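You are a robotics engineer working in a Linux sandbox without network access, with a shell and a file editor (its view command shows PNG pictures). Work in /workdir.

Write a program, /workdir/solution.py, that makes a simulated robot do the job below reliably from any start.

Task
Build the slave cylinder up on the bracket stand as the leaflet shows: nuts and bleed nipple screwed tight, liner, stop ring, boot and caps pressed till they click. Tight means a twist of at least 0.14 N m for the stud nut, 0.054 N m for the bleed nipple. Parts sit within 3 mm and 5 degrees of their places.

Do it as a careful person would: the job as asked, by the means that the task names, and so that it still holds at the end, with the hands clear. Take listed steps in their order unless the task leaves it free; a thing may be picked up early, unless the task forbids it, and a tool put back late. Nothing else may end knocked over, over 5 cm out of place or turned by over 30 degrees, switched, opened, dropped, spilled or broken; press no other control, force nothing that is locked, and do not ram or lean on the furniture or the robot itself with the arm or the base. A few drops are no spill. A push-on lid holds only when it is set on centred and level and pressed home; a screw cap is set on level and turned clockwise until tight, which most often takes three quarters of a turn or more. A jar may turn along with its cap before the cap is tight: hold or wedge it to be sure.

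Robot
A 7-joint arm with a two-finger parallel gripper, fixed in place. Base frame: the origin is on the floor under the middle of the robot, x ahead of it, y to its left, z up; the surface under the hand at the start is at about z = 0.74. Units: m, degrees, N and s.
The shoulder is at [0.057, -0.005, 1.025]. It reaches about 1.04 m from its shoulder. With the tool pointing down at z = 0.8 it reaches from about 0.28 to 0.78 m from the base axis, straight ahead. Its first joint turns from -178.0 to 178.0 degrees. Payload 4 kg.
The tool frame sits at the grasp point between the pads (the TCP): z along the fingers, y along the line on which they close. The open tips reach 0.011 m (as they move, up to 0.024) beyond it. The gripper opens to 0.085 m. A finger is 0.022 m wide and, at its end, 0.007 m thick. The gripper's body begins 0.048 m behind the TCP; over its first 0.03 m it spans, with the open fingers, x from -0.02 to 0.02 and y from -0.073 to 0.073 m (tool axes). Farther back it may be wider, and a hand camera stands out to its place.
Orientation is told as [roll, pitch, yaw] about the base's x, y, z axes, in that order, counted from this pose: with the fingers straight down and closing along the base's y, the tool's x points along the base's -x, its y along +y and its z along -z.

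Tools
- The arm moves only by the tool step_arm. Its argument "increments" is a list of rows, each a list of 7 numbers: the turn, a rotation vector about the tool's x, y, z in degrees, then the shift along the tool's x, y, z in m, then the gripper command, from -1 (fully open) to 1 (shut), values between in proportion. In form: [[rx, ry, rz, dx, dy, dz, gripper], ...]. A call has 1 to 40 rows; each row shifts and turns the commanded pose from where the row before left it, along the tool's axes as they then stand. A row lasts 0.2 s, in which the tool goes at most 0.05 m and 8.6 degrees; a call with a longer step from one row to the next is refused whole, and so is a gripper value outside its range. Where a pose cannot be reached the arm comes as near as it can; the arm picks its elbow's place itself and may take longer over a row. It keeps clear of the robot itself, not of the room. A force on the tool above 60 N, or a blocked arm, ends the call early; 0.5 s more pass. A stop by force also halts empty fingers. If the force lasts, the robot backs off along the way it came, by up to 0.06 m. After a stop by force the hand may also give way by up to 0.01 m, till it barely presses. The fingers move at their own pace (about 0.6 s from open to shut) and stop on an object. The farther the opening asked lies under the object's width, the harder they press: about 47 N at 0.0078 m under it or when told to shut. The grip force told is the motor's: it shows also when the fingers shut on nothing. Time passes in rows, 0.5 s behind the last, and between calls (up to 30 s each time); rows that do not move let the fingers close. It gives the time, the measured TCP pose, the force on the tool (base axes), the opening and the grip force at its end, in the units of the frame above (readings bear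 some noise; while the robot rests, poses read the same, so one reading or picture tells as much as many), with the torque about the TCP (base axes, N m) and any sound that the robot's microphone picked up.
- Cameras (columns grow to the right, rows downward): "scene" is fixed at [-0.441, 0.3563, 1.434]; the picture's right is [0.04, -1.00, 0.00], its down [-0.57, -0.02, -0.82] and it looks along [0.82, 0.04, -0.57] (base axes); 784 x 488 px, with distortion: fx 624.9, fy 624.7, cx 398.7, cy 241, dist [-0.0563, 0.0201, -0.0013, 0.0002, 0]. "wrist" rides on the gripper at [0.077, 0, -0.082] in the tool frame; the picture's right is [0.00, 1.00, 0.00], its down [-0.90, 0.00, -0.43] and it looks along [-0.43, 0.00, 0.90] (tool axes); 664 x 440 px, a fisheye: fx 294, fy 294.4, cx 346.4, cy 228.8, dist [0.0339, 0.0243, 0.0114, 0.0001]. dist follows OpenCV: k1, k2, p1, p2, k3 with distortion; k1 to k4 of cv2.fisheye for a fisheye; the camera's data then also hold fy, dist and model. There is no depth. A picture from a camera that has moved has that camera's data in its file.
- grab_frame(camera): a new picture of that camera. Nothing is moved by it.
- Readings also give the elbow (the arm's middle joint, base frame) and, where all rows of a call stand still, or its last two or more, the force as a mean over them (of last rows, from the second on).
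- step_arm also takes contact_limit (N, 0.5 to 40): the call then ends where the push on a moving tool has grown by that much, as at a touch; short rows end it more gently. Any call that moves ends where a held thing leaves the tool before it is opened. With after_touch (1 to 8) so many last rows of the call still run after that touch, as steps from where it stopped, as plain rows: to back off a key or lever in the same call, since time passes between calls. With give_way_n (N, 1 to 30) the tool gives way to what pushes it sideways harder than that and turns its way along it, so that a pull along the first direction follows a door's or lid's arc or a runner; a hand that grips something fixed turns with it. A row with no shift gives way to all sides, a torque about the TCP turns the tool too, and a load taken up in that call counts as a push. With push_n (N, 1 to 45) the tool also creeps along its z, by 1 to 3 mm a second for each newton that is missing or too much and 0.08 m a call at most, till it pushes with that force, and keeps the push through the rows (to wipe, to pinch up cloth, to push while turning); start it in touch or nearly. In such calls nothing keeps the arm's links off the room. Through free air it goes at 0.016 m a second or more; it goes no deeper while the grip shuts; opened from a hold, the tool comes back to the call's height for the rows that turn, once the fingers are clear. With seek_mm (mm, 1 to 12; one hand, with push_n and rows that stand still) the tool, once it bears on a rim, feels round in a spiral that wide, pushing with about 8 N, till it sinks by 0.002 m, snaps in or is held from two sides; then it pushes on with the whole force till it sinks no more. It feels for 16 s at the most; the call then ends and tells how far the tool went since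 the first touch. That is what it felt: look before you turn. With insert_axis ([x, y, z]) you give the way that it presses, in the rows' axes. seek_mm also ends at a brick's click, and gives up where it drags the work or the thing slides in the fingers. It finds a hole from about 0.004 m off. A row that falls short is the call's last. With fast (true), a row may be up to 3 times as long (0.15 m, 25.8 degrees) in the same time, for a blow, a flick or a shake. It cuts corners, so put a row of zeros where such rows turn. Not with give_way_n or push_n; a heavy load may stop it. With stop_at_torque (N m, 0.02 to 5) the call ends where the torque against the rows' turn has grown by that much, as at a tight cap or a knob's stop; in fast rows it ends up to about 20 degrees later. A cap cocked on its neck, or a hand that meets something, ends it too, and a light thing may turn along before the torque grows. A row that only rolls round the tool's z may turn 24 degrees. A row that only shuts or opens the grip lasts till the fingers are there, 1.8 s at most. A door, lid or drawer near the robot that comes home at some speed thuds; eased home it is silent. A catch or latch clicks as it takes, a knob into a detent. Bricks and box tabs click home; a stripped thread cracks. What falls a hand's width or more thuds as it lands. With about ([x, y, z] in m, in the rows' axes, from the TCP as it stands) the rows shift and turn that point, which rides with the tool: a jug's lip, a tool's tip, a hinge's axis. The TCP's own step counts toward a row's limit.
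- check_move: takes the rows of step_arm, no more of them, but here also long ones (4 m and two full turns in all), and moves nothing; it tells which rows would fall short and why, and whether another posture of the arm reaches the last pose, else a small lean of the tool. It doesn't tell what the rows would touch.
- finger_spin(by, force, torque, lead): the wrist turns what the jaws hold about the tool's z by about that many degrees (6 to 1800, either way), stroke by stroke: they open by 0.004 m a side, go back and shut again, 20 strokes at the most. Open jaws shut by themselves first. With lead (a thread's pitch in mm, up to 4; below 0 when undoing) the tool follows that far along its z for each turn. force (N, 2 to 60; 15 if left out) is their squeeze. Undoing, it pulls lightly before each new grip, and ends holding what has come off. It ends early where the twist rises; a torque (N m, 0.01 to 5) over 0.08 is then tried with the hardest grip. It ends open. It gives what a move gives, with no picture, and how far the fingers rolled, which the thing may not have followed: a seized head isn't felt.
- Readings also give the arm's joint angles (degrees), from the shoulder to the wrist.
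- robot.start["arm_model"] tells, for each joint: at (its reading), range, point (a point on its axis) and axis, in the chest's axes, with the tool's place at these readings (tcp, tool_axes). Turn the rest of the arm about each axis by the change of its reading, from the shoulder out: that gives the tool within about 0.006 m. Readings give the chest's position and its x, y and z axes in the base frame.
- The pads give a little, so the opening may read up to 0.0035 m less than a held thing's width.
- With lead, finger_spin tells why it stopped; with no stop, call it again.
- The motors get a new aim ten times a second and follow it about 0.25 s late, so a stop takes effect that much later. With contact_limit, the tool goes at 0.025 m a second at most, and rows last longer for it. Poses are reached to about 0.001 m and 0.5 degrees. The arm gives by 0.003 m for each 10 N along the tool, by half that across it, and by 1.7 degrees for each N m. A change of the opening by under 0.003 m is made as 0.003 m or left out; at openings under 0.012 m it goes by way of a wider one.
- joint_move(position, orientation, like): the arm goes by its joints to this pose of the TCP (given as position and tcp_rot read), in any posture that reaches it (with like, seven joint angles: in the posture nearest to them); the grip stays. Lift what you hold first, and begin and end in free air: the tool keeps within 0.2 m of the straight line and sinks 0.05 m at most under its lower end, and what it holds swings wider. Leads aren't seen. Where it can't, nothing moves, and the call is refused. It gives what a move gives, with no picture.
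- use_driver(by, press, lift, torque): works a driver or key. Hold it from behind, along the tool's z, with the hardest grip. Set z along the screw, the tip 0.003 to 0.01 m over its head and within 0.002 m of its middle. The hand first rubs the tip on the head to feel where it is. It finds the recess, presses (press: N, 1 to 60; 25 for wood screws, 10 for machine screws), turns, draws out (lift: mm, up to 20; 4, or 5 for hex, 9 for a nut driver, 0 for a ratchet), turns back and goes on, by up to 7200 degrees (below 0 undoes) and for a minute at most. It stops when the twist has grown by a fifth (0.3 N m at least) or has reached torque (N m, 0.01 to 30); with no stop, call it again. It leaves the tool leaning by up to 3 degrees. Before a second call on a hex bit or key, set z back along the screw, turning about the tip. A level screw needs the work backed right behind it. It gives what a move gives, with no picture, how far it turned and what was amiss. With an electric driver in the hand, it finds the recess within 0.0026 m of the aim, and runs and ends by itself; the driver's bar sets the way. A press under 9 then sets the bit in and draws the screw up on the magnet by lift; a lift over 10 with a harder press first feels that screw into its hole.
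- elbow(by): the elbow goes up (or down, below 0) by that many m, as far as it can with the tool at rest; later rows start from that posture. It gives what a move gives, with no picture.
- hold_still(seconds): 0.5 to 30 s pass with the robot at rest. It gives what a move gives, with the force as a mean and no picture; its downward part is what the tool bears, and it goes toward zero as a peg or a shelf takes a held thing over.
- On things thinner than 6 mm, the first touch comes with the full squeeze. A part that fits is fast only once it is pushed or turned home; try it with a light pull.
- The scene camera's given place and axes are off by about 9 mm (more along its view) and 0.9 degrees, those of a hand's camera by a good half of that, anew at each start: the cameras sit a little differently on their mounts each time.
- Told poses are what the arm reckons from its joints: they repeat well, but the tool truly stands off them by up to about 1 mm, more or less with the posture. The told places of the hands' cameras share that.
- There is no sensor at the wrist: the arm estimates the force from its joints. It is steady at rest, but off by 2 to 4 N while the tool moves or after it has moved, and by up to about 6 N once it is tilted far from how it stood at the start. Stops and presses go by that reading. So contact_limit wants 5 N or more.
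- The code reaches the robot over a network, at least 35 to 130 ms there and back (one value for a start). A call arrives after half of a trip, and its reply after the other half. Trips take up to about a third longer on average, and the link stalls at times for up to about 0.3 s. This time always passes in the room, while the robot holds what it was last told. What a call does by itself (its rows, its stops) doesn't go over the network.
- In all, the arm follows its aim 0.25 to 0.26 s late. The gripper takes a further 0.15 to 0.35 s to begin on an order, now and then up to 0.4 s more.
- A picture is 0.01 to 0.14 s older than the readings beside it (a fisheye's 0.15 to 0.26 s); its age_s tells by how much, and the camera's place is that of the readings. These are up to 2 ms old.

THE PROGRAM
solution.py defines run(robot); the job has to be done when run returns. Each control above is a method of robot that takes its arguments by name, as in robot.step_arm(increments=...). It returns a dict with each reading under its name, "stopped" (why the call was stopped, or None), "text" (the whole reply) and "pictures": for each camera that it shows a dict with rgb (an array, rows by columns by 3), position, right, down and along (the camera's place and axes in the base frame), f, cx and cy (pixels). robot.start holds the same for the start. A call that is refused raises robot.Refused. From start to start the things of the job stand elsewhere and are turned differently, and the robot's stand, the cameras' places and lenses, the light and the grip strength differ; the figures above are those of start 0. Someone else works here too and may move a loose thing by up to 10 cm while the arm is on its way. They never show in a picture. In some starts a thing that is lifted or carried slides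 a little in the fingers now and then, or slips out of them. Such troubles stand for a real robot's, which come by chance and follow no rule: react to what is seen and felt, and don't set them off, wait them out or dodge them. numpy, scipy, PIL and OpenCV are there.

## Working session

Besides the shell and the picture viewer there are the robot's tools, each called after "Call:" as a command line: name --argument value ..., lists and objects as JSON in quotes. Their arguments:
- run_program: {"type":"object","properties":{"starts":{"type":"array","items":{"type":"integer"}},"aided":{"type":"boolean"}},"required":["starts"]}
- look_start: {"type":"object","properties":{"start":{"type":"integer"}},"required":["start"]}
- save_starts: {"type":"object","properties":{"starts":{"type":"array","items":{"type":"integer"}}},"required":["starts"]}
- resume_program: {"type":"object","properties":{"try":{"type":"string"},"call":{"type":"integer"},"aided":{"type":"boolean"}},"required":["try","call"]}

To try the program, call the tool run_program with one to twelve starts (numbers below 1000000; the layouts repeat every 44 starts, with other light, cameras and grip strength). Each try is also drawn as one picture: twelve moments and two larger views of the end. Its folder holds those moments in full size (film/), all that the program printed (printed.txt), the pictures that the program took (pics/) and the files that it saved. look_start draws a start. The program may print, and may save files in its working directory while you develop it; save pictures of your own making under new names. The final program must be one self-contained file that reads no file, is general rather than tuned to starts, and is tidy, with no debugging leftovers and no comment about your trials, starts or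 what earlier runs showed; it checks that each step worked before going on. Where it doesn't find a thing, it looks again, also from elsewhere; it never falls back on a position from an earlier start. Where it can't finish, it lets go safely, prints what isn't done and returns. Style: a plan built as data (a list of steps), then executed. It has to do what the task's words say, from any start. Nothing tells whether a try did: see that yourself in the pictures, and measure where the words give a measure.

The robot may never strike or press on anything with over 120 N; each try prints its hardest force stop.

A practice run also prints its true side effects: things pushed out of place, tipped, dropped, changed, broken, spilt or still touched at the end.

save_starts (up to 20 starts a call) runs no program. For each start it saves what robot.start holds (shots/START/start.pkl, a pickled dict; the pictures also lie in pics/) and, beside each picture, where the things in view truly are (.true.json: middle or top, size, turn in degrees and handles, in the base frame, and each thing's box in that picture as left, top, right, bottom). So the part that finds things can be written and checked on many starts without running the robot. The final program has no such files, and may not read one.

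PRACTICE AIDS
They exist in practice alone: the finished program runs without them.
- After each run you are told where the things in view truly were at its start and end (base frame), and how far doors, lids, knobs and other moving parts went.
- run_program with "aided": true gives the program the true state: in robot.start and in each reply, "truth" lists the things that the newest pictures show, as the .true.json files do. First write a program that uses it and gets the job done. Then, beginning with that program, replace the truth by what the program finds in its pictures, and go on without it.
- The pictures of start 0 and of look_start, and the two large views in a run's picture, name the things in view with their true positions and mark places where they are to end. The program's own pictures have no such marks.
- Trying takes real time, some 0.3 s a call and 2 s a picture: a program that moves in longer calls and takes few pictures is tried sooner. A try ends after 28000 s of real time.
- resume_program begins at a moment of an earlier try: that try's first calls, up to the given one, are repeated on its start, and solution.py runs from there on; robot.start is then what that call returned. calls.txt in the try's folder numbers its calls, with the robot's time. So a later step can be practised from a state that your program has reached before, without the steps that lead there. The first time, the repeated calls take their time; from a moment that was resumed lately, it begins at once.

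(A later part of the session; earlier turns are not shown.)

```bash
cd /workdir; dev/L 033_start3 22; dev/L 033_start4 5; dev/L 033_start6 62; dev/L 033_start8 4
```

```text
== 033_start3
 24 50 grasp_for gasket cost 0.6 tilt 0->0 open 62 drop 4.7 pic 7
 29 60 lower short 0.0 tip [-305.8 35.7 6.5] tilt 0 gap 62.3 sq 0 F [0.2 0.7 1.9] pic 8
 31 62 take gasket tip [-306. 35.1 26.8] tilt 0 gap 49.3 sq 4 F [ 0.4 -0.2 1.2] pic 8
 35 68 gauge stand [1.1 0.6 0.9] match 0.60 guide None INHAND [ 3.1 0.1 -1.4] tilt 0/0 pic 9
 37 74 lower short 0.0 tip [84.9 -3.7 68.7] tilt 0 gap 49.3 sq 16 F [-2.5 1.4 3.1] pic 9
 37 74 work_in short 0.0 tip [84.9 -3.7 68.7] tilt 0 gap 49.3 sq 16 F [-2.5 1.4 3.1] pic 9
 39 76 set_down gasket tip [85.5 -3.6 85.5] tilt 0 gap 56.8 sq 0 F [ 1. -0.4 0.6] pic 9
 41 78 AFTER gasket ['[87.4 -3.7 68.3] 0 -45.0']
 49 95 inspect liner False standing [-186.4 29.1 7.1] tilt 0 q 0.71 lead 839 true ['[-172.1 2.6 7.3] 0 -45.0'] pic 12
 59 123 find liner None standing [-172.7 2.5 7.1] tilt 0 q 0.69 lead 831 true ['[-172.1 2.6 7.3] 0 -45.0'] pic 15
 62 128 inspect liner True standing [-172.5 3.1 7.1] tilt 0 q 0.40 lead 238 true ['[-172.1 2.6 7.3] 0 -45.0'] pic 16
 62 128 grasp_for liner cost 2.4 tilt 0->0 open 85 drop 7.3 pic 16
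 68 147 lower short 0.0 tip [-173.1 1.9 10.9] tilt 0 gap 85.3 sq 0 F [0.7 0.7 1.1] pic 17
 70 150 take liner tip [-172.8 1.5 33.3] tilt 0 gap 79.5 sq 45 F [ 0.6 0.3 -2.4] pic 17
 74 154 gauge stand [0.1 0.5 1.3] match 0.43 guide None INHAND [ 1.9 -0.4 -0.5] tilt 11/0 pic 18
 77 161 lower short 3.1 tip [-26.1 -3.7 71.9] tilt 0 gap 79.5 sq 45 F [-0.5 0.9 2.2] ow 4: the force on the tool pic 18
 78 161 ! step_arm stopped in row 5: it sank and bears again, or is held from two sides; the commanded pose is now the measured one None
 78 170 work_in short -1.1 tip [-26.9 -4.1 67.8] tilt 1 gap 79.5 sq 45 F [0.3 0.1 2.7] ow 5: it sank and bears agai pic 18
 80 173 set_down liner tip [-26.8 -3.9 87.7] tilt 1 gap 85.3 sq 0 F [-0.4 0.2 0.2] pic 18
 83 180 lower short 10.2 tip [-25.7 -2.6 78.4] tilt 0 gap 65.3 sq 0 F [-1.5 -0.7 1.5] ow 6: the force on the tool pic 18
 101 199 ! step_arm stopped in row 1: the held thing left the tool; the commanded pose is now the measured one None
 102 201 TROUBLE fit liner the liner does not click | tip [-25.2 -4. 88.6] tilt 0 gap 64.7 sq 0 F [ 0.1 0.5 -0.5] pic 18 ['[-22.6 -3. 87.9] 11 -76.0']
== 033_start4
 123 245 inspect washer True standing [-263.9 -66.6 8.6] tilt 0 q 0.81 lead 150 true ['[128.4 -3.2 78. ] 0 105.0', '[-264. -65.4 9. ] 0 -45.0'] pic 23
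 123 245 grasp_for washer cost 0.6 tilt 0->0 open 31 drop 4.4 pic 23
 129 263 lower short 0.0 tip [-263.8 -64.4 4. ] tilt 0 gap 31.2 sq 0 F [ 1.4 -0.4 -0.1] pic 24
 131 266 take washer tip [-263.7 -64.7 27.4] tilt 0 gap 18.7 sq 29 F [ 1.3 -0.2 -1.7] pic 24
 135 279 TROUBLE set_down washer the stand is no longer where it was | tip [47.9 -3.9 98.6] tilt 0 gap 18.7 sq 29 F [ 0.5 0. -1.8] pic 25 
== 033_start6
 154 305 work_in short 0.0 tip [127.4 -3.8 87.9] tilt 0 gap 13.3 sq 40 F [-1. -1. 4.8] pic 29
 156 307 set_down nut tip [127.8 -3.2 100.5] tilt 0 gap 19.2 sq 0 F [ 0.6 0.3 -1. ] pic 29
 159 313 lower short 0.0 tip [128. -3.3 87.5] tilt 0 gap 19.2 sq 0 F [1.2 1.4 0. ] pic 29
 175 453 ! finger_spin the twist at the wrist rose to the torque asked for None
 178 468 AFTER nut ['[127.9 -2.8 81.7] 0 -122.0', '[-264.4 -121.3 10.7] 0 -45.0']
 182 473 inspect nut True standing [-265.8 -122.4 11.1] tilt 0 q 0.69 lead 30 true ['[127.9 -2.8 81.7] 0 -122.0', '[-264.4 -121.3 10.7] 0 -45.0'] pic 31
 182 473 grasp_for nut cost 1.4 tilt 0->0 open 25 drop 6.0 pic 31
 188 484 lower short 0.0 tip [-264.9 -121.4 9.9] tilt 0 gap 24.8 sq 0 F [ 0. 0.9 -1.3] pic 32
 190 486 take nut tip [-264.4 -122.1 32.2] tilt 0 gap 13.3 sq 37 F [-0.2 -0.7 0.3] pic 32
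 194 491 gauge stand [-0.4 -0. 1.7] match 0.46 guide None INHAND [0.8 0.6 0.5] tilt 0/0 pic 33
 196 494 lower short 0.0 tip [47.6 -3.4 86.2] tilt 0 gap 12.7 sq 37 F [1.5 0.2 0.4] pic 33
 196 494 work_in short 0.0 tip [47.6 -3.4 86.2] tilt 0 gap 12.7 sq 37 F [1.5 0.2 0.4] pic 33
 198 496 set_down nut tip [ 47.5 -3. 100.5] tilt 0 gap 19.2 sq 0 F [ 1.9 -0.2 -1.2] pic 33
 201 502 lower short 0.0 tip [47.5 -3.6 87.1] tilt 0 gap 19.2 sq 0 F [-1.4 -1.5 -1.2] pic 33
 215 639 ! step_arm stopped in row 3: the held thing left the tool; the commanded pose is now the measured one None
 218 644 ! finger_spin the twist at the wrist rose to the torque asked for None
 221 658 AFTER nut ['[128.2 -2.9 79.9] 0 -122.0', '[48.2 -3.5 79.9] 0 -120.0']
 229 676 inspect spring False standing [414.8 42.2 15.6] tilt 0 q 0.20 lead 214 true ['[362.2 8.8 14.9] 0 -164.0'] pic 36
 239 702 find spring None standing [362.1 9.3 15.6] tilt 0 q 0.48 lead 592 true ['[362.2 8.8 14.9] 0 -164.0'] pic 39
 242 707 inspect spring True standing [362.1 9.4 15.6] tilt 0 q 0.40 lead 85 true ['[362.2 8.8 14.9] 0 -164.0'] pic 40
 242 707 grasp_for spring cost 1.3 tilt 0->0 open 36 drop 65.8 pic 40
 248 722 lower short 0.0 tip [361.5 9.1 10.5] tilt 0 gap 35.7 sq 0 F [ 1. 0.2 -1. ] pic 41
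 250 724 take spring tip [361.2 9.1 49.5] tilt 0 gap 22.9 sq 17 F [ 0.7 -0.5 -1.2] pic 41
 254 732 gauge stand [0.1 0.6 0.2] match 0.53 guide [-0.4 -0.2 -0. ] INHAND [0.3 0.6 0.7] tilt 0/0 pic 42
 256 738 lower short 0.0 tip [ 85. -4.2 100.6] tilt 0 gap 22.9 sq 17 F [ 1.8 0.2 -0.1] pic 42
 256 738 work_in short 0.0 tip [ 85. -4.2 100.6] tilt 0 gap 22.9 sq 17 F [ 1.8 0.2 -0.1] pic 42
 258 740 set_down spring tip [ 85. -4.1 132.6] tilt 0 gap 29.1 sq 0 F [ 0.4 -1.4 -0.5] pic 42
 261 745 AFTER spring ['[85.2 -3.3 39.3] 0 129.0']
 264 750 inspect cup seal True standing [398.8 -15.1 4.8] tilt 0 q 1.07 lead 30 true ['[399.9 -15.2 4.3] 0 -129.0'] pic 44
 264 750 grasp_for cup seal cost 2.2 tilt 0->0 open 36 drop 40.5 pic 44
 269 762 lower short 0.0 tip [398.6 -14.8 2.9] tilt 0 gap 36.3 sq 0 F [ 2. -1. -0.4] pic 45
 271 764 take cup seal tip [398.4 -14.6 26.1] tilt 0 gap 21.7 sq 3 F [-0.2 -0.8 -0.4] pic 45
 275 772 gauge stand [0.2 0.9 0.5] match 0.55 guide [-0.5 -0.4 -0. ] INHAND [ 0.5 0.2 -0.3] tilt 0/0 pic 46
 277 775 lower short 0.0 tip [ 85.3 -3.5 100.2] tilt 0 gap 21.7 sq 4 F [2.4 0.9 0.3] pic 46
 277 775 work_in short 0.0 tip [ 85.3 -3.5 100.2] tilt 0 gap 21.7 sq 4 F [2.4 0.9 0.3] pic 46
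 279 777 set_down cup seal tip [ 85.3 -4.2 117.4] tilt 0 gap 30.4 sq 0 F [ 1.4 1.6 -0.7] pic 46
 282 782 AFTER cup seal ['[85.1 -3.7 61. ] 0 -40.0']
 286 788 inspect piston True standing [ 251.8 -167.9 12.5] tilt 0 q 0.55 lead 17 true ['[ 252. -167.6 12. ] 0 40.0'] pic 48
 286 788 grasp_for piston cost 1.0 tilt 0->0 open 37 drop 22.5 pic 48
 291 800 lower short 0.0 tip [ 251.8 -166.9 11.5] tilt 0 gap 36.9 sq 0 F [0.9 0.5 0.5] pic 49
 293 803 take piston tip [ 251.7 -166.9 42.5] tilt 0 gap 24.8 sq 43 F [ 0.6 -1.6 -2.3] pic 49
 297 809 gauge stand [0.3 0.8 0.5] match 0.55 guide [-0.5 -0.4 -0. ] INHAND [0.6 0.2 0.3] tilt 0/0 pic 50
 300 816 lower short 0.0 tip [ 84.7 -3.5 101.5] tilt 0 gap 24.8 sq 44 F [-0.7 2.3 -0.5] pic 50
 300 816 work_in short 0.0 tip [ 84.7 -3.5 101.5] tilt 0 gap 24.8 sq 44 F [-0.7 2.3 -0.5] pic 50
 302 818 set_down piston tip [ 85.9 -3.6 125.4] tilt 0 gap 30.4 sq 0 F [-0.7 -0.9 -2.1] pic 50
 305 822 AFTER piston ['[85.7 -4.1 79.1] 0 114.0']
 309 827 inspect stop ring True standing [305.2 63.2 3.6] tilt 0 q 0.93 lead 105 true ['[306.2 61.3 3.1] 0 -11.0'] pic 52
 309 827 grasp_for stop ring cost 2.6 tilt 0->0 open 41 drop 5.8 pic 52
 315 839 lower short 0.0 tip [304.8 62.5 4. ] tilt 0 gap 41.5 sq 0 F [ 1.7 -0.1 -0.8] pic 53
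 317 841 take stop ring tip [304.6 62.7 24.8] tilt 0 gap 29.1 sq 36 F [ 1.8 -0.8 -2. ] pic 53
 321 846 gauge stand [0.4 1. 0.1] match 0.56 guide [-0.4 -0.4 -0. ] INHAND [1.5 0.6 0.4] tilt 0/0 pic 54
 323 850 lower short 0.0 tip [ 84.5 -3.5 102.2] tilt 0 gap 29.1 sq 36 F [-0.7 0.3 2.7] pic 54
 323 850 work_in short 0.0 tip [ 84.5 -3.5 102.2] tilt 0 gap 29.1 sq 36 F [-0.7 0.3 2.7] pic 54
 325 852 set_down stop ring tip [ 85.8 -4. 115.8] tilt 0 gap 34.7 sq 0 F [ 0. -1.7 -0.6] pic 54
 328 860 lower short 5.1 tip [ 85.5 -3.9 104.6] tilt 0 gap 0.0 sq 34 F [1.1 0.8 0.3] ow 5: the force on the tool pic 54
 334 865 ! step_arm None snap
 338 871 AFTER stop ring ['[84.9 -3.7 98.4] 0 31.0']
 346 898 inspect bleed nipple True lying [316.1 -76.2 6.7] tilt 90 q 0.25 lead 35 true ['[315.4 -77.2 5.4] 90 -78.0'] pic 57
 346 898 grasp_for bleed nipple cost 6.4 tilt 10->80 open 25 drop 7.4 pic 57
 352 910 lower short 0.0 tip [317.5 -77.3 3.8] tilt 10 gap 24.8 sq 0 F [ 0.4 1.4 -0.6] pic 58
 354 913 take bleed nipple tip [316.8 -76.8 32.9] tilt 10 gap 12.4 sq 33 F [ 0. 0.5 -2.2] pic 58
 358 922 TROUBLE set_down bleed nipple the stand is no longer where it was | tip [ 87.2 -34.5 112.9] tilt 80 gap 12.4 sq 34 F [ 0.1 -0.1 1.5] pic 59 
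== 033_start8
 215 635 AFTER nut ['[127.5 -3.1 82.5] 0 64.0', '[46.9 -3.3 82.5] 0 63.0']
 219 639 inspect spring True standing [282.2 -3.4 17.4] tilt 0 q 0.44 lead 81 true ['[280.9 -3.4 17.5] 0 -166.0'] pic 35
 219 639 grasp_for spring cost 1.2 tilt 0->0 open 36 drop 65.8 pic 35
 222 655 TROUBLE take spring the spring is no longer where it was | tip [282.6 -3.1 52.7] tilt 0 gap 35.7 sq 0 F [-1.9 -1.9 0.1] pic 36 ['[311.5 -70.5 17.5] 0 -166.0']
```

```bash
cd /workdir/dev; python3 d3.py 033_start4:25 033_start6:59,55,51,47,43
```

```text
(no output)
```

View /workdir/pics/t.png

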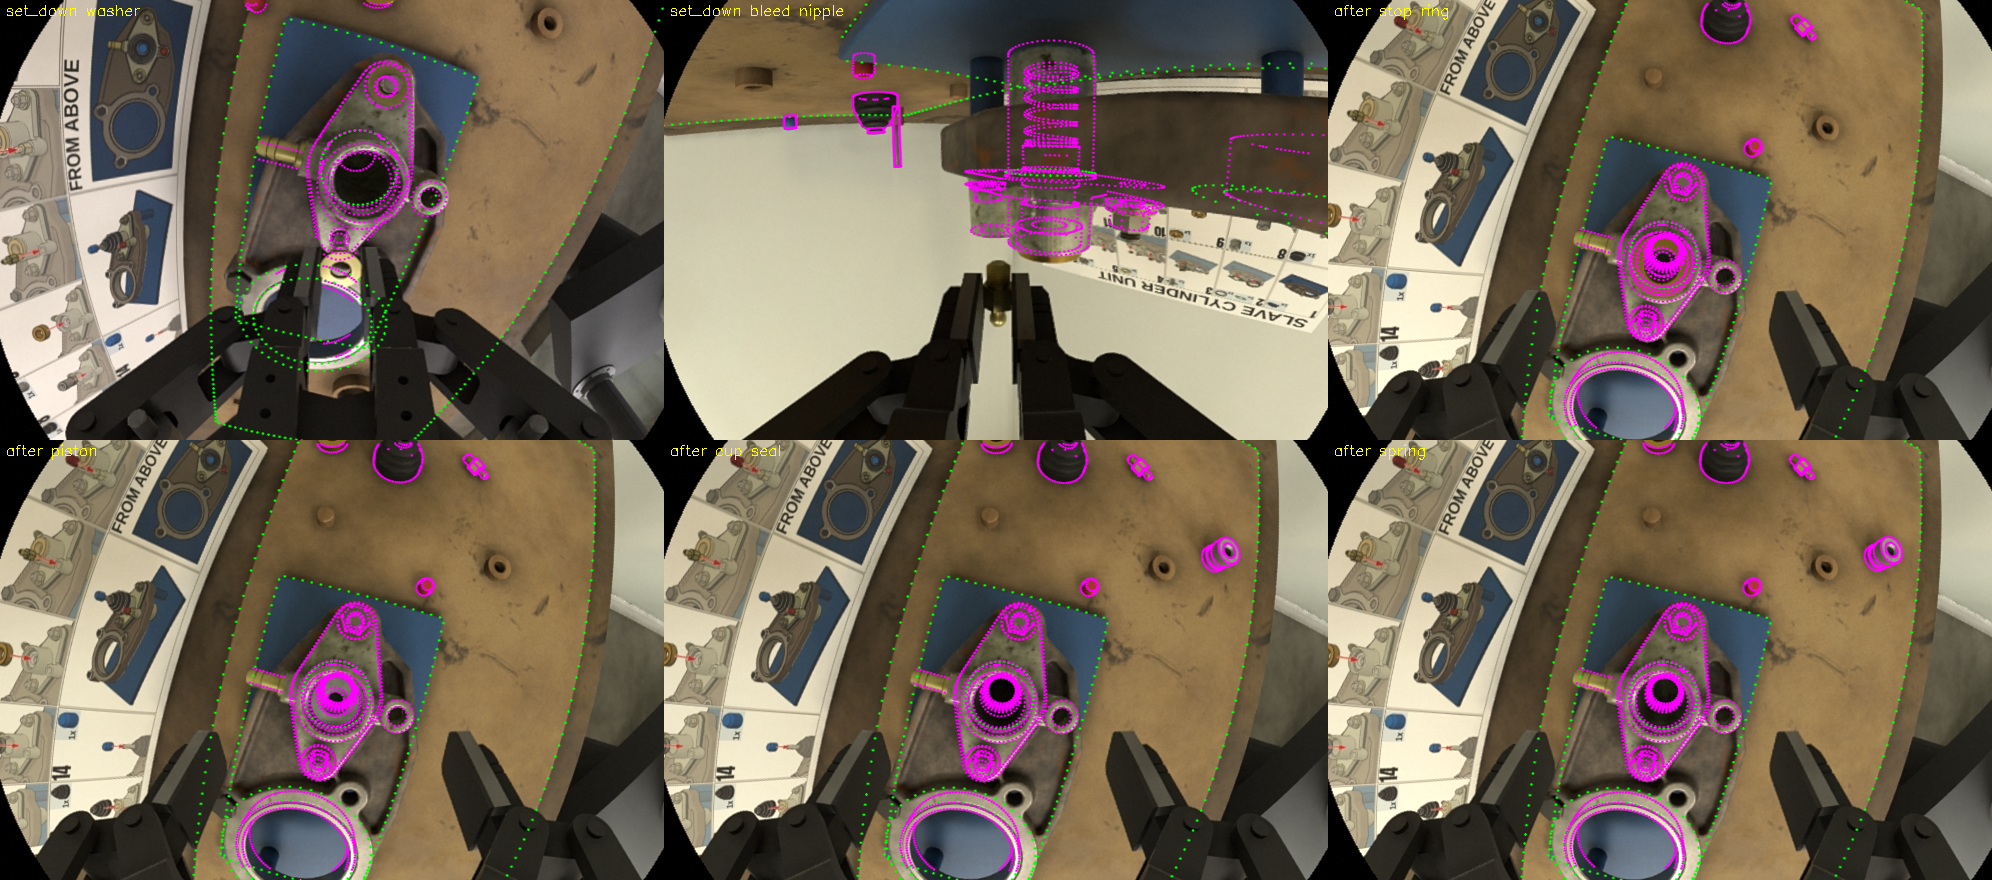

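```bash
cd /workdir; wc -l src/*.py dev/*.py; cat src/a_geom.py src/b_arm.py
```

```text
    94 src/a_geom.py
   135 src/b_arm.py
   185 src/c_view.py
    99 src/d_board.py
    89 src/e_shape.py
   124 src/f_room.py
   103 src/g_find.py
    91 src/h_kinds.py
   206 src/i_cell.py
   123 src/j_grasp.py
   193 src/k_work.py
    55 src/l_plan.py
    43 dev/base.py
    18 dev/cal1.py
    65 dev/cal2.py
    17 dev/cal3.py
    25 dev/cal4.py
    14 dev/d2.py
    24 dev/d3.py
    43 dev/ds.py
    17 dev/ds2.py
    11 dev/e1.py
    17 dev/e10.py
    28 dev/e2.py
    14 dev/e20.py
    31 dev/e3.py
    27 dev/e4.py
    22 dev/e5.py
    23 dev/e6.py
    14 dev/e7.py
    11 dev/e8.py
    22 dev/e9.py
    56 dev/edge.py
    16 dev/fake.py
    15 dev/g1.py
     5 dev/g2.py
    14 dev/g3.py
     5 dev/g4.py
    30 dev/g5.py
    14 dev/g6.py
    15 dev/g7.py
    22 dev/geo1.py
    23 dev/geo2.py
    14 dev/geo3.py
    73 dev/hook.py
    18 dev/kin.py
    63 dev/lib.py
    17 dev/mont.py
    12 dev/r1.py
    41 dev/rob.py
    10 dev/shapes.py
    55 dev/sopt.py
    11 dev/t_c2.py
    14 dev/t_c3.py
    11 dev/t_cal.py
    17 dev/t_col.py
    14 dev/t_dry.py
    14 dev/t_ex.py
    12 dev/t_h.py
     6 dev/t_k.py
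    12 dev/t_peak.py
    29 dev/t_plan.py
    13 dev/t_s.py
     6 dev/t_stand.py
    11 dev/tab.py
     9 dev/v1.py
    29 dev/x.py
  2709 total
"""Builds the slave cylinder up on its bracket stand, in the order of the leaflet.

Lengths are in mm, angles in degrees, places in the robot's base frame unless said otherwise.
The job board's frame has x along the board to the right, y away from the robot and z up.
"""
import functools
import itertools
import math
from dataclasses import dataclass, field

import cv2
import numpy as np
from scipy.spatial.transform import Rotation

X, Y, Z = np.eye(3)


class Trouble(Exception):
    """A step did not go as it should."""


# ---------------------------------------------------------------- geometry

def vec(*values):
    return np.array(values, float)


def norm(v):
    return np.linalg.norm(v, axis=-1)


def unit(v):
    return v / (norm(v)[..., None] + 1e-12)


def angle(a, b):
    return math.degrees(math.acos(np.clip(unit(a) @ unit(b), -1, 1)))


def wrap(degrees, period=360):
    return (degrees + period / 2) % period - period / 2


def turn(rotvec):
    """The rotation matrix of a rotation vector in degrees."""
    return cv2.Rodrigues(np.radians(np.asarray(rotvec, float)))[0]


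def heading(degrees):
    return vec(math.cos(math.radians(degrees)), math.sin(math.radians(degrees)), 0)


def bearing(v):
    return math.degrees(math.atan2(v[1], v[0]))


def axes(z, x):
    """The rotation with this z axis whose x axis is nearest to x."""
    z = unit(z)
    x = unit(x - z * (x @ z))
    return np.column_stack([x, np.cross(z, x), z])


class Pose:
    """A place t and a rotation R; called on points, it takes them out of its own frame."""

    def __init__(self, t=(0, 0, 0), R=np.eye(3)):
        self.t, self.R = np.array(t, float), R
        self.x, self.y, self.z = R.T

    def __call__(self, points):
        return np.asarray(points, float) @ self.R.T + self.t

    def __mul__(self, other):
        return Pose(self(other.t), self.R @ other.R)

    def __add__(self, shift):
        return Pose(self.t + shift, self.R)

    def local(self, points):
        return (points - self.t) @ self.R

    def inverse(self):
        return Pose(-self.t @ self.R, self.R.T)

    def nudged(self, step):
        """Shifted by step[:3] and turned about its own origin by step[3:], both in outer axes."""
        return Pose(self.t + step[:3], turn(step[3:]) @ self.R)

    def turned(self, rotvec, about):
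        R = turn(rotvec)
        return Pose(about + R @ (self.t - about), R @ self.R)


# ---------------------------------------------------------------- arm and hand

SHOULDER = vec(60, 0, 1024.8)
UPPER_ARM, FOREARM, WRIST_TO_TCP = 420.8, 314.3, 309.5
JOINT_LIMITS = vec(172, 122, 172, 141, 172, 114, 172)
FINGERS_DOWN = np.diag([-1., 1, -1])
WIDE = 85.


def tip_reach(gap):
    """How far the finger tips stand beyond the TCP at this opening."""
    return 57.15 * math.sqrt(1 - (gap / 114.3 - .1028) ** 2) - 33.2


def joint_angles(pose, swivel=0.):
    """The joint angles for a tool pose, the elbow that far from its top place; None out of reach."""
    wrist = pose.t - WRIST_TO_TCP * pose.z - SHOULDER
    span = norm(wrist)
    bend = (span ** 2 - UPPER_ARM ** 2 - FOREARM ** 2) / (2 * UPPER_ARM * FOREARM)
    if not -1 < bend < .95:
        return None
    along = wrist / span
    up = turn(along * swivel) @ unit(Z - along * along[2])
    lift = math.acos((UPPER_ARM ** 2 + span ** 2 - FOREARM ** 2) / (2 * UPPER_ARM * span))
    upper = along * math.cos(lift) + up * math.sin(lift)
    side = 1 if upper[:2] @ along[:2] > 0 else -1
    q = [bearing(side * upper), side * angle(upper, Z)]
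    R = turn(Z * q[0]) @ turn(Y * q[1])
    for link in (wrist - UPPER_ARM * upper, pose.z):
        q += [-bearing(link @ R), angle(link @ R, Z)]
        R = R @ turn(-Z * q[-2]) @ turn(Y * q[-1])
    q = vec(*q, -bearing(-pose.x @ R))
    return q if (abs(q) < JOINT_LIMITS).all() else None


def posture(pose):
    """The joint angles for a pose with the elbow as high as the joints allow, or None."""
    for swivel in (0, 15, -15, 30, -30):
        q = joint_angles(pose, swivel)
        if q is not None:
            return q
    return None


def tool_pose(q):
    """The tool pose at these joint angles."""
    R, t = np.eye(3), SHOULDER
    for roll, bend, length in zip(q[0:6:2] * (1, -1, -1), q[1:6:2], (UPPER_ARM, FOREARM, WRIST_TO_TCP)):
        R = R @ turn(Z * roll) @ turn(Y * bend)
        t = t + length * R[:, 2]
    return Pose(t, R @ turn(Z * (180 - q[6])))


def hand_blocks(gap):
    """The hand at this opening, as convex blocks of 8 corners each, in the tool frame."""
    tip, inner = tip_reach(gap), gap / 2

    def block(front, back):
        return vec(*[(x, y, z) for z, x0, x1, y0, y1 in (front, back) for x in (x0, x1) for y in (y0, y1)])

    finger = [block((tip, -11, 11, inner, inner + 7), (tip - 38, -11, 11, inner, inner + 7)),
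              block((tip - 12, -8, 8, inner + 7, inner + 10), (tip - 38, -8, 8, inner + 7, inner + 14)),
              block((tip - 37, -18, 18, inner + 1, inner + 15), (tip - 52, -19, 19, inner - 4, inner + 32)),
              block((tip - 50, -19, 19, inner - 4, inner + 32), (-72, -20, 20, 8, 66 + inner / 6))]
    return finger + [b * (1, -1, 1) for b in finger] + [
        block((-48, -20, 20, -20, 20), (-78, -20, 20, -40, 40)),
        block((-78, -38, 38, -68, 68), (-140, -42, 42, -45, 45)),
        block((-70, 58, 100, -24, 24), (-125, 30, 115, -24, 24)),
        block((-140, -75, 75, -50, 50), (-360, -55, 55, -55, 55))]


def grip_order(gap):
    return float(np.clip(1 - 2 * gap / WIDE, -1, 1))


class Arm:
    """Moves the robot and keeps its last readings, the pose it was sent to and the opening asked."""

    def __init__(self, robot):
        self.robot = robot
        self.read(robot.start)
        self.aim, self.opening = self.pose, self.gap

    def read(self, reply):
        self.reply = reply
        R = Rotation.from_euler('xyz', reply['tcp_rot'], degrees=True).as_matrix() @ FINGERS_DOWN
        self.pose = Pose(vec(*reply['position']) * 1000, R)
        self.joints = vec(*reply['joint angles'])
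        self.force = vec(*reply['ft_force'])
        self.gap, self.squeeze = reply['finger_gap'] * 1000, reply['grasp_force']
        self.stopped, self.heard = reply['stopped'], reply.get('heard') or ''

    def rows(self, start, goal, opening, step=48., degrees=8.4):
        """The rows of a straight move."""
        spin = Rotation.from_matrix(start.R.T @ goal.R).as_rotvec(degrees=True)
        if norm(spin[:2]) < 1e-3 and norm(goal.t - start.t) < 1:
            degrees = 23.9
        count = max(1, math.ceil(max(norm(goal.t - start.t) / step, norm(spin) / degrees)))
        shift = (goal.t - start.t) / count / 1000
        return [[*(spin / count).tolist(), *(shift @ start.R @ turn(spin * k / count)).tolist(), grip_order(opening)]
                for k in range(count)]

    def move(self, *goals, step=48., still=0, **options):
        """Goes through the goals in turn: a pose is a straight move, a number an opening of the jaws."""
        rows, at = [], self.aim
        for goal in goals:
            if isinstance(goal, Pose):
                rows += self.rows(at, goal, self.opening, step)
                at = goal
            else:
                self.opening = goal
                rows += self.rows(at, at, goal)
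        rows += self.rows(at, at, self.opening) * still
        for first in range(0, len(rows), 40):
            self.read(self.robot.step_arm(increments=rows[first:first + 40], **options))
            if self.stopped:
                at = self.pose
                break
        self.aim = at
        return not self.stopped

    def swing(self, goal):
        """Goes to a pose by the joints, which also puts the elbow back on top."""
        q = posture(goal)
        if q is None:
            raise Trouble('a pose is out of reach')
        rpy = Rotation.from_matrix(goal.R @ FINGERS_DOWN).as_euler('xyz', degrees=True)
        self.read(self.robot.joint_move(position=(goal.t / 1000).tolist(), orientation=rpy.tolist(), like=q.tolist()))
        self.aim = self.pose if self.stopped else goal
        return not self.stopped

    def picture(self):
        return self.robot.grab_frame(camera='wrist')['pictures']['wrist']
```

```bash
cd /workdir; cat src/c_view.py src/d_board.py src/e_shape.py
```

```text
# ---------------------------------------------------------------- pictures

class View:
    """A picture of the hand's fisheye camera; mount corrects the camera's told place."""

    def __init__(self, picture, tool, gap, mount):
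        self.rgb = np.asarray(picture['rgb'], np.float32)
        self.focal, self.centre = vec(picture['f'], picture['fy']), vec(picture['cx'], picture['cy'])
        self.bend = np.r_[picture['dist'][::-1], 1]
        u, _, vt = np.linalg.svd(vec(picture['right'], picture['down'], picture['along']).T)
        self.told = Pose(vec(*picture['position']) * 1000, u @ vt)
        self.tool, self.gap = tool, gap
        self.board, self.wood = None, 0
        self.remount(mount)

    def remount(self, mount):
        self.pose = self.told * mount
        hand = np.zeros(self.rgb.shape[:2], np.uint8)
        for block in hand_blocks(self.gap)[:-2]:
            cv2.fillConvexPoly(hand, cv2.convexHull(self.project(self.tool(block)).round().astype(np.int32)), 1)
        rows, columns = np.indices(hand.shape)
        hand[np.hypot(columns - self.centre[0], rows - self.centre[1]) > 1.15 * self.focal[0]] = 1
        hand[[0, -1]] = hand[:, [0, -1]] = 1
        self.free = cv2.dilate(hand, np.ones((5, 5))) == 0

    def project(self, points, pose=None):
        seen = (pose or self.pose).local(points)
        radius = np.hypot(seen[..., 0], seen[..., 1]) + 1e-9
        off_axis = np.minimum(np.arctan2(radius, seen[..., 2]), 1.7)
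        scale = off_axis * np.polyval(self.bend, off_axis ** 2) / radius
        return seen[..., :2] * scale[..., None] * self.focal + self.centre

    def ray(self, pixels):
        flat = (pixels - self.centre) / self.focal
        radius = off_axis = norm(flat)
        for _ in range(10):
            off_axis = radius / np.polyval(self.bend, off_axis ** 2)
        seen = np.concatenate([unit(flat) * np.sin(off_axis)[..., None], np.cos(off_axis)[..., None]], -1)
        return seen @ self.pose.R.T

    def on_level(self, pixels, height):
        ray = self.ray(pixels)
        return self.pose.t + ray * ((height - self.pose.t[2]) / np.minimum(ray[..., 2], -.05))[..., None]

    def shows(self, pixels):
        index = np.clip(pixels.round(), 0, vec(*self.free.shape[::-1]) - 1).astype(int)
        return self.free[index[..., 1], index[..., 0]]

    def sees(self, points):
        """Which of these places are in the picture and hidden neither by the hand nor by the board."""
        seen = self.shows(self.project(points))
        if self.board:
            local, eye = self.board.local(points), self.board.local(self.pose.t)
            x, y, _ = np.moveaxis(local + (eye - local) * (local[..., 2:] / (local[..., 2:] - eye[2])), -1, 0)
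            seen &= (local[..., 2] > -1) | (x < BOARD[0]) | (x > BOARD[1]) | (y < BOARD[2]) | (y > BOARD[3])
        return seen

    @property
    def tones(self):
        """Redness, blueness and brightness as logarithms, counted from the colour of the board."""
        red, green, blue = np.log(cv2.GaussianBlur(self.rgb, (0, 0), .8) + 3).transpose(2, 0, 1)
        return np.dstack([red - green, blue - green, green]) - np.float32(self.wood)

    def evidence(self):
        """For eight directions, how strongly each pixel speaks for or against an edge there, in hundredths."""
        smooth = cv2.GaussianBlur(np.sqrt(self.rgb + 12), (0, 0), .7)
        gx, gy = cv2.Sobel(smooth, -1, 1, 0), cv2.Sobel(smooth, -1, 0, 1)
        xx, yy, xy = (cv2.GaussianBlur((a * b).sum(2), (0, 0), .6) for a, b in ((gx, gx), (gy, gy), (gx, gy)))
        across, strength = np.arctan2(2 * xy, xx - yy) / 2, np.sqrt(np.hypot(xx - yy, 2 * xy))
        pixels, step = np.dstack(np.indices(xx.shape)[::-1]), np.dstack([np.cos(across), np.sin(across)])
        crest = strength >= np.maximum(self.sample(pixels + step, strength), self.sample(pixels - step, strength))
        value = crest * np.clip(np.log(strength / np.median(strength[self.free]) / 1.4 + 1e-6), 0, 1.7)
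        maps = (value * (abs(wrap(np.degrees(across) - 22.5 * k, 180)) < 22) for k in range(8))
        cross = cv2.getStructuringElement(cv2.MORPH_CROSS, (3, 3))
        return np.array([np.maximum(100 * m, 85 * cv2.dilate(m, cross)) - 50 for m in maps], np.int8)

    def support(self, points, tangents, shifts=np.zeros((1, 3))):
        """The summed evidence for these edges after each of the shifts, and the number of edge points in sight."""
        seen = self.sees(points)
        if not seen.any():
            return np.zeros(len(shifts)), 0
        points, tangents = points[seen], tangents[seen]
        pixels, middle = self.project(points), points.mean(0)
        along = self.project(points + .1 * tangents) - pixels
        direction = np.round(np.arctan2(along[:, 0], -along[:, 1]) * 8 / np.pi).astype(int) % 8
        moved = (pixels + (self.project(middle + shifts) - self.project(middle))[:, None]).round().astype(int)
        _, height, width = self.evidence.shape
        values = self.evidence.take((direction * height + moved[..., 1]) * width + moved[..., 0], mode='clip')
        return values.sum(1) / 100, len(points)

    def sample(self, pixels, image=None):
        """The picture's values at a two-dimensional array of pixel places."""
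        image = self.rgb if image is None else image
        return cv2.remap(image, pixels.astype(np.float32), None, cv2.INTER_CUBIC, borderMode=cv2.BORDER_REPLICATE)

    def across(self, points, tangents, reach):
        """Colour profiles across model edges, in half pixels out to reach on both sides."""
        pixels = self.project(points)
        along = unit(self.project(points + .1 * tangents) - pixels)
        normals = along[:, ::-1] * (1, -1)
        line = pixels[:, None] + normals[:, None] * np.arange(-reach, reach + .1, .5)[:, None]
        return pixels, normals, sum(self.sample(line + k * along[:, None]) for k in (-1, 0, 1)) / 3

    def edges(self, points, tangents, reach):
        """Finds the picture's edges near model edge points: which were found, where, and their normals."""
        pixels, normals, profiles = self.across(points, tangents, reach + 1)
        slope = norm(profiles[:, 2:] - profiles[:, :-2])
        offsets = np.arange(-reach - .5, reach + .6, .5)
        best = (slope * np.exp(-.5 * (offsets / reach) ** 2))[:, 1:-1].argmax(1) + 1
        before, peak, after = (slope[np.arange(len(best)), best + k] for k in (-1, 0, 1))
        offset = offsets[best] + .25 * (before - after) / np.minimum(before - 2 * peak + after, -1e-6)
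        found = (peak >= before) & (peak >= after) & (peak > 4) & self.sees(points)
        return found, (pixels + normals * offset[:, None])[found], normals[found]


def circle(centre, radius, count=40):
    """Points and tangents of a level circle."""
    a = np.arange(count) * 2 * np.pi / count
    return centre + radius * np.c_[np.cos(a), np.sin(a), 0 * a], np.c_[-np.sin(a), np.cos(a), 0 * a]


def line(start, end, count):
    share = (np.arange(count)[:, None] + .5) / count
    return start + share * (end - start), np.tile(unit(end - start), (count, 1))


def joined(edges):
    return tuple(np.vstack(column) for column in zip(*edges))


def slab_edges(x0, x1, y0, y1, top, foot, eye, count):
    """The outline of a flat box: the foot of the sides that face the eye, the top of the others."""
    corners = vec((x0, y0, 0), (x1, y0, 0), (x1, y1, 0), (x0, y1, 0))
    facing = (eye[1] < y0, eye[0] > x1, eye[1] > y1, eye[0] < x0)
    return [line(corners[k] + Z * level, corners[(k + 1) % 4] + Z * level, count // (1 + k % 2))
            for k, level in enumerate(np.where(facing, foot, top))]


def solve(residuals, size, scale, spread):
    """One robust Gauss-Newton step; spread is how far each unknown may be expected to move."""
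    base = residuals(np.zeros(size))
    slopes = np.array([(residuals(.01 * e) - base) / .01 for e in np.eye(size)]).T
    step = np.zeros(size)
    for _ in range(10):
        weights = 1 / (1 + ((base + slopes @ step) / scale) ** 2)
        step = -np.linalg.solve(slopes.T @ (slopes * weights[:, None]) + np.diag(1 / spread ** 2),
                                slopes.T @ (weights * base))
    return step


def fit_pose(views, outline, pose, freedom, reaches=(4, 2, 2)):
    """Moves a pose along the rows of freedom(pose) till outline(eye), in its frame, lies on the pictures' edges."""
    for reach in reaches:
        ways, matches = freedom(pose), []
        for view in views:
            points, tangents = outline(pose.local(view.pose.t))
            found, pixels, normals = view.edges(pose(points), tangents @ pose.R.T, reach)
            matches.append((view, points[found], pixels, normals))

        def residuals(step):
            moved = pose.nudged(step @ ways)
            return np.concatenate([((v.project(moved(p)) - px) * n).sum(1) for v, p, px, n in matches])

        pose = pose.nudged(solve(residuals, len(ways), reach / 5, np.full(len(ways), 3.)) @ ways)
    return pose


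def match(views, outline, pose):
    """The share of the outline in view that has an edge of the pictures within a pixel."""
    hits = total = 0
    for view in views:
        points, tangents = outline(pose.local(view.pose.t))
        pixels = view.project(pose(points))
        found, edge, _ = view.edges(pose(points), tangents @ pose.R.T, 3)
        hits += (norm(edge - pixels[found]) < .9).sum()
        total += view.shows(pixels).sum()
    return hits / max(total, 15)


def moves(*which):
    """A freedom of so many of: shifts along x, y, z (0, 1, 2) and turns about them (3, 4, 5)."""
    return lambda pose: np.eye(6)[list(which)]


# ---------------------------------------------------------------- board and stand

BOARD_LEVEL, BOARD_THICKNESS = 752., 12.
BOARD = (-369.8, 429., -225., 94.3)
STAND_BASE, STAND_BASE_TOP, BRACKET_TOP = (-99.1, 158.8, -70.8, 63.9), 10.8, 68.2
BIG_BORE, SMALL_BORE = vec(-25.4, -3.4, BRACKET_TOP), vec(85.6, -3.4, BRACKET_TOP)
STUDS, STUD_TOP = (42., -38.), 90.


def board_edges(eye):
    return joined(slab_edges(*BOARD, 0, 0, eye, 70))


def base_edges(eye):
    return joined(slab_edges(*STAND_BASE, STAND_BASE_TOP, 0, eye, 36))


def stand_edges(eye):
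    return joined([base_edges(eye), circle(BIG_BORE, 40.55, 48), circle(BIG_BORE, 50.4, 48),
                   circle(SMALL_BORE, 19.4, 48)])


def grid(box, pixel):
    x, y = np.meshgrid(np.arange(box[0], box[1], pixel), np.arange(box[2], box[3], pixel))
    return np.dstack([x, y, 0. * x])


def plan_view(view, image, places):
    """An image of the view, read at a grid of places; 0 where they are hidden."""
    pixels = view.project(places)
    shown = view.shows(pixels)
    return (view.sample(pixels, image).T * shown.T).T, shown


def locate_stand(view):
    """The rough pose of the stand from its blue base, and the share of that base which shows blue."""
    red, green, blue = cv2.GaussianBlur(view.rgb, (0, 0), 1).transpose(2, 0, 1) + 4
    is_blue = ((blue > 1.28 * red) & (blue > 1.08 * green)).astype(np.float32)
    x0, x1, y0, y1 = STAND_BASE
    size, best = (round((x1 - x0) / 3), round((y1 - y0) / 3)), (-1, None)
    for yaw in range(0, 180, 3):
        frame = Pose((*view.pose.t[:2], BOARD_LEVEL + STAND_BASE_TOP), turn(Z * yaw))
        seen, _ = plan_view(view, is_blue, frame(grid((-600, 600, -600, 600), 3)))
        inside, around = (cv2.boxFilter(seen, -1, (size[0] + k, size[1] + k), normalize=False) for k in (0, 12))
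        score = inside / (size[0] * size[1]) - (around - inside) / (12 * (size[0] + size[1] + 12))
        row, column = np.unravel_index(score.argmax(), score.shape)
        if score.max() > best[0]:
            best = score.max(), Pose(frame((3 * column - 600, 3 * row - 600, -STAND_BASE_TOP)), frame.R)
    share, middle = best
    if middle.y[:2] @ middle.t[:2] < 0:
        middle = middle * Pose(R=turn(Z * 180))
    return middle * Pose((-(x0 + x1) / 2, -(y0 + y1) / 2, 0)), share


def wood_colour(views, board):
    readings = [plan_view(view, view.tones + view.wood, board(grid(BOARD, 8))) for view in views]
    return np.median(np.vstack([tones[shown] for tones, shown in readings]), 0)


def sought(view, outline, pose, reach):
    """The pose shifted to where the view speaks most for the outline, and fitted there."""
    points, tangents = outline(pose.local(view.pose.t))
    points, tangents = pose(points), tangents @ pose.R.T
    shift = max(grid((-reach, reach + 1, -reach, reach + 1), 2.5).reshape(-1, 3),
                key=lambda shift: view.support(points + shift, tangents)[0][0])
    return fit_pose([view], outline, pose + shift, moves(0, 1, 2, 5), (6, 4, 3))


def calibrate(views, mount, board, stand):
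    """Fits the camera's mount together with the poses of board and stand to the edges in all views.

    It begins with the stand alone, sought in each view by itself. With board None, the board is taken to lie under it.
    """
    def varied(step):
        flat = vec(0, 0, step[12], 0, 0, 0)
        return (mount * Pose(step[:3], turn(step[3:6] / 4)),
                (board or stand).nudged(flat + vec(*step[6:8], 0, 0, 0, step[8] / 4)),
                stand.nudged(flat + vec(*step[9:11], 0, 0, 0, step[11] / 4)))

    for reach in (0, 0, 9, 6, 4, 3, 2, 2):
        matches = []
        for (number, view), (body, outline) in itertools.product(enumerate(views), ((2, stand_edges), (1, board_edges))[:1 + bool(reach)]):
            pose = varied(np.zeros(13))[body] if reach else sought(view, outline, stand, 35)
            points, tangents = outline(pose.local(view.pose.t))
            found, pixels, normals = view.edges(pose(points), tangents @ pose.R.T, reach or 2)
            matches.append((number, body, points[found], pixels, normals))

        def residuals(step):
            poses = varied(step)
            eyes = [view.told * poses[0] + slip for view, slip in zip(views, step[13:].reshape(-1, 3))]
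            return np.concatenate([((views[k].project(poses[body](p), eyes[k]) - px) * n).sum(1)
                                   for k, body, p, px, n in matches])

        spread = np.r_[np.full(3, 5.), np.full(3, 2.), np.full(6, 10.), 1, np.full(3 * len(views), .15)]
        mount, fitted, stand = varied(solve(residuals, len(spread), reach / 6 or 2, spread))
        board = fitted if reach else board
        for view in views:
            view.remount(mount)
    return mount, board, stand
# ---------------------------------------------------------------- shapes of the parts

def polygon(corners, spacing=2.):
    corners = vec(*corners)
    return joined([line(a, b, max(1, round(norm(b - a) / spacing))) for a, b in zip(corners, np.roll(corners, -1, 0))])


def hexagon(width, foot, top):
    """The edges of a hexagonal prism with flats toward y."""
    corners = [heading(a) * width / math.sqrt(3) for a in range(0, 360, 60)]
    return joined([polygon(corners + Z * level) for level in (foot, top)]
                  + [line(c + Z * foot, c + Z * top, round((top - foot) / 2)) for c in corners])


def flange(level):
    """The outline of the two-bolt flange with its holes."""
    rounds = [circle(Z * level, 25.3, 90)[0]] + [circle(vec(x, 0, level), 11.5, 30)[0] for x in STUDS]
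    hull = cv2.convexHull(np.vstack(rounds)[:, :2].astype(np.float32))[:, 0]
    return joined([polygon([(x, y, level) for x, y in hull])] + [circle(vec(x, 0, level), 4.6, 14) for x in STUDS])


def helix(radius, heights):
    """A wire that rises by the given heights, a turn to each."""
    turns = np.arange(0, len(heights) - 1, 1 / 30)
    a = 2 * np.pi * turns
    points = np.c_[radius * np.cos(a), radius * np.sin(a), np.interp(turns, range(len(heights)), heights)]
    return points, unit(np.gradient(points, axis=0))


class Shape:
    """A body whose section (radius, height above its foot) is turned about z, with further edge lines.

    Its frame lies on the axis at half its height. Core is a stretch (radius, from, to) that hides
    what is behind it without showing edges; wire is the radius of the lines, where they are wires.
    """

    def __init__(self, height, section=(), lines=None, core=None, wire=0.):
        self.height, self.wire = height, wire
        middle = vec(0, height / 2)
        self.lines = (lines[0] - Z * height / 2, lines[1]) if lines else (np.zeros((0, 3)),) * 2
        corners = vec(*section).reshape(-1, 2) - middle
        self.radius = max([*corners[:, 0], *norm(self.lines[0][:, :2])]) + wire
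        solid = np.zeros((round(height * 4) + 9, round(self.radius * 4) + 9), np.uint8)
        for outline in [corners] * bool(section) + ([vec((0, core[1]), core[:2], core[::2], (0, core[2])) - middle] if core else []):
            cv2.fillPoly(solid, [(4 * (outline + middle + (0, 1))).round().astype(np.int32)], 1)
        self.solid = cv2.erode(solid, np.ones((3, 3))) > 0
        along = unit(np.roll(corners, -1, 0) - corners)
        normals = along[:, ::-1] * (1, -1)
        rims, sides = [np.zeros((0, 7))], [np.zeros((0, 4))]
        for k, (corner, following) in enumerate(zip(corners, np.roll(corners, -1, 0))):
            if corner[0] > 0:
                count = max(14, round(corner[0] * 3))
                rims.append([(*corner, a, *normals[k - 1], *normals[k]) for a in np.arange(count) * 2 * np.pi / count])
            count = round(abs(following[1] - corner[1]) / 1.8)
            if normals[k, 0] > 0 and count:
                sides.append([(*point, *normals[k]) for point in line(corner, following, count)[0]])
        self.rims, self.sides = np.vstack(rims).T, np.vstack(sides).T
        r, h, a = self.rims[:3]
        self.hull = np.vstack([np.c_[r * np.cos(a), r * np.sin(a), h], self.lines[0] * (1 + wire / self.radius), -Z * height / 2])

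    def outline(self, eye):
        """The points and tangents of the edges that show from eye."""
        distance, toward = norm(eye[:2]) + 1e-6, math.atan2(eye[1], eye[0])
        r, h, a, r1, h1, r2, h2 = self.rims
        out, up = distance * np.cos(a - toward) - r, eye[2] - h
        first, second = r1 * out + h1 * up > 0, r2 * out + h2 * up > 0
        shown = (first != second) | (first & (r1 * r2 + h1 * h2 < .75))
        r, h, a = r[shown], h[shown], a[shown]
        edges = [(np.c_[r * np.cos(a), r * np.sin(a), h], np.c_[-np.sin(a), np.cos(a), 0 * a])]
        r, h, out, up = self.sides
        cosine = (r - up * (eye[2] - h) / out) / distance
        r, h, out, up, cosine = (column[abs(cosine) < 1] for column in (r, h, out, up, cosine))
        for a in (toward + np.arccos(cosine), toward - np.arccos(cosine)):
            edges.append((np.c_[r * np.cos(a), r * np.sin(a), h], np.c_[-up * np.cos(a), -up * np.sin(a), out]))
        points, tangents = self.lines
        aside = self.wire * unit(np.cross(tangents, eye - points))
        edges += [(points + aside, tangents), (points - aside, tangents)][:1 + bool(self.wire)]
        points, tangents = joined(edges)
        shown = ~self.hides(points, eye, np.geomspace(.8, 1.5 * self.radius + self.height / 2, 14))
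        return points[shown], tangents[shown]

    def hides(self, points, eye, distances):
        """Which points have the body in their line of sight, at any of these distances from them."""
        way = points[:, None] + unit(eye - points)[:, None] * distances[:, None]
        rows = np.clip(4 * way[..., 2] + 2 * self.height + 4.5, 0, len(self.solid) - 1).astype(int)
        columns = np.minimum(4 * norm(way[..., :2]) + .5, self.solid.shape[1] - 1).astype(int)
        return self.solid[rows, columns].any(1)
```

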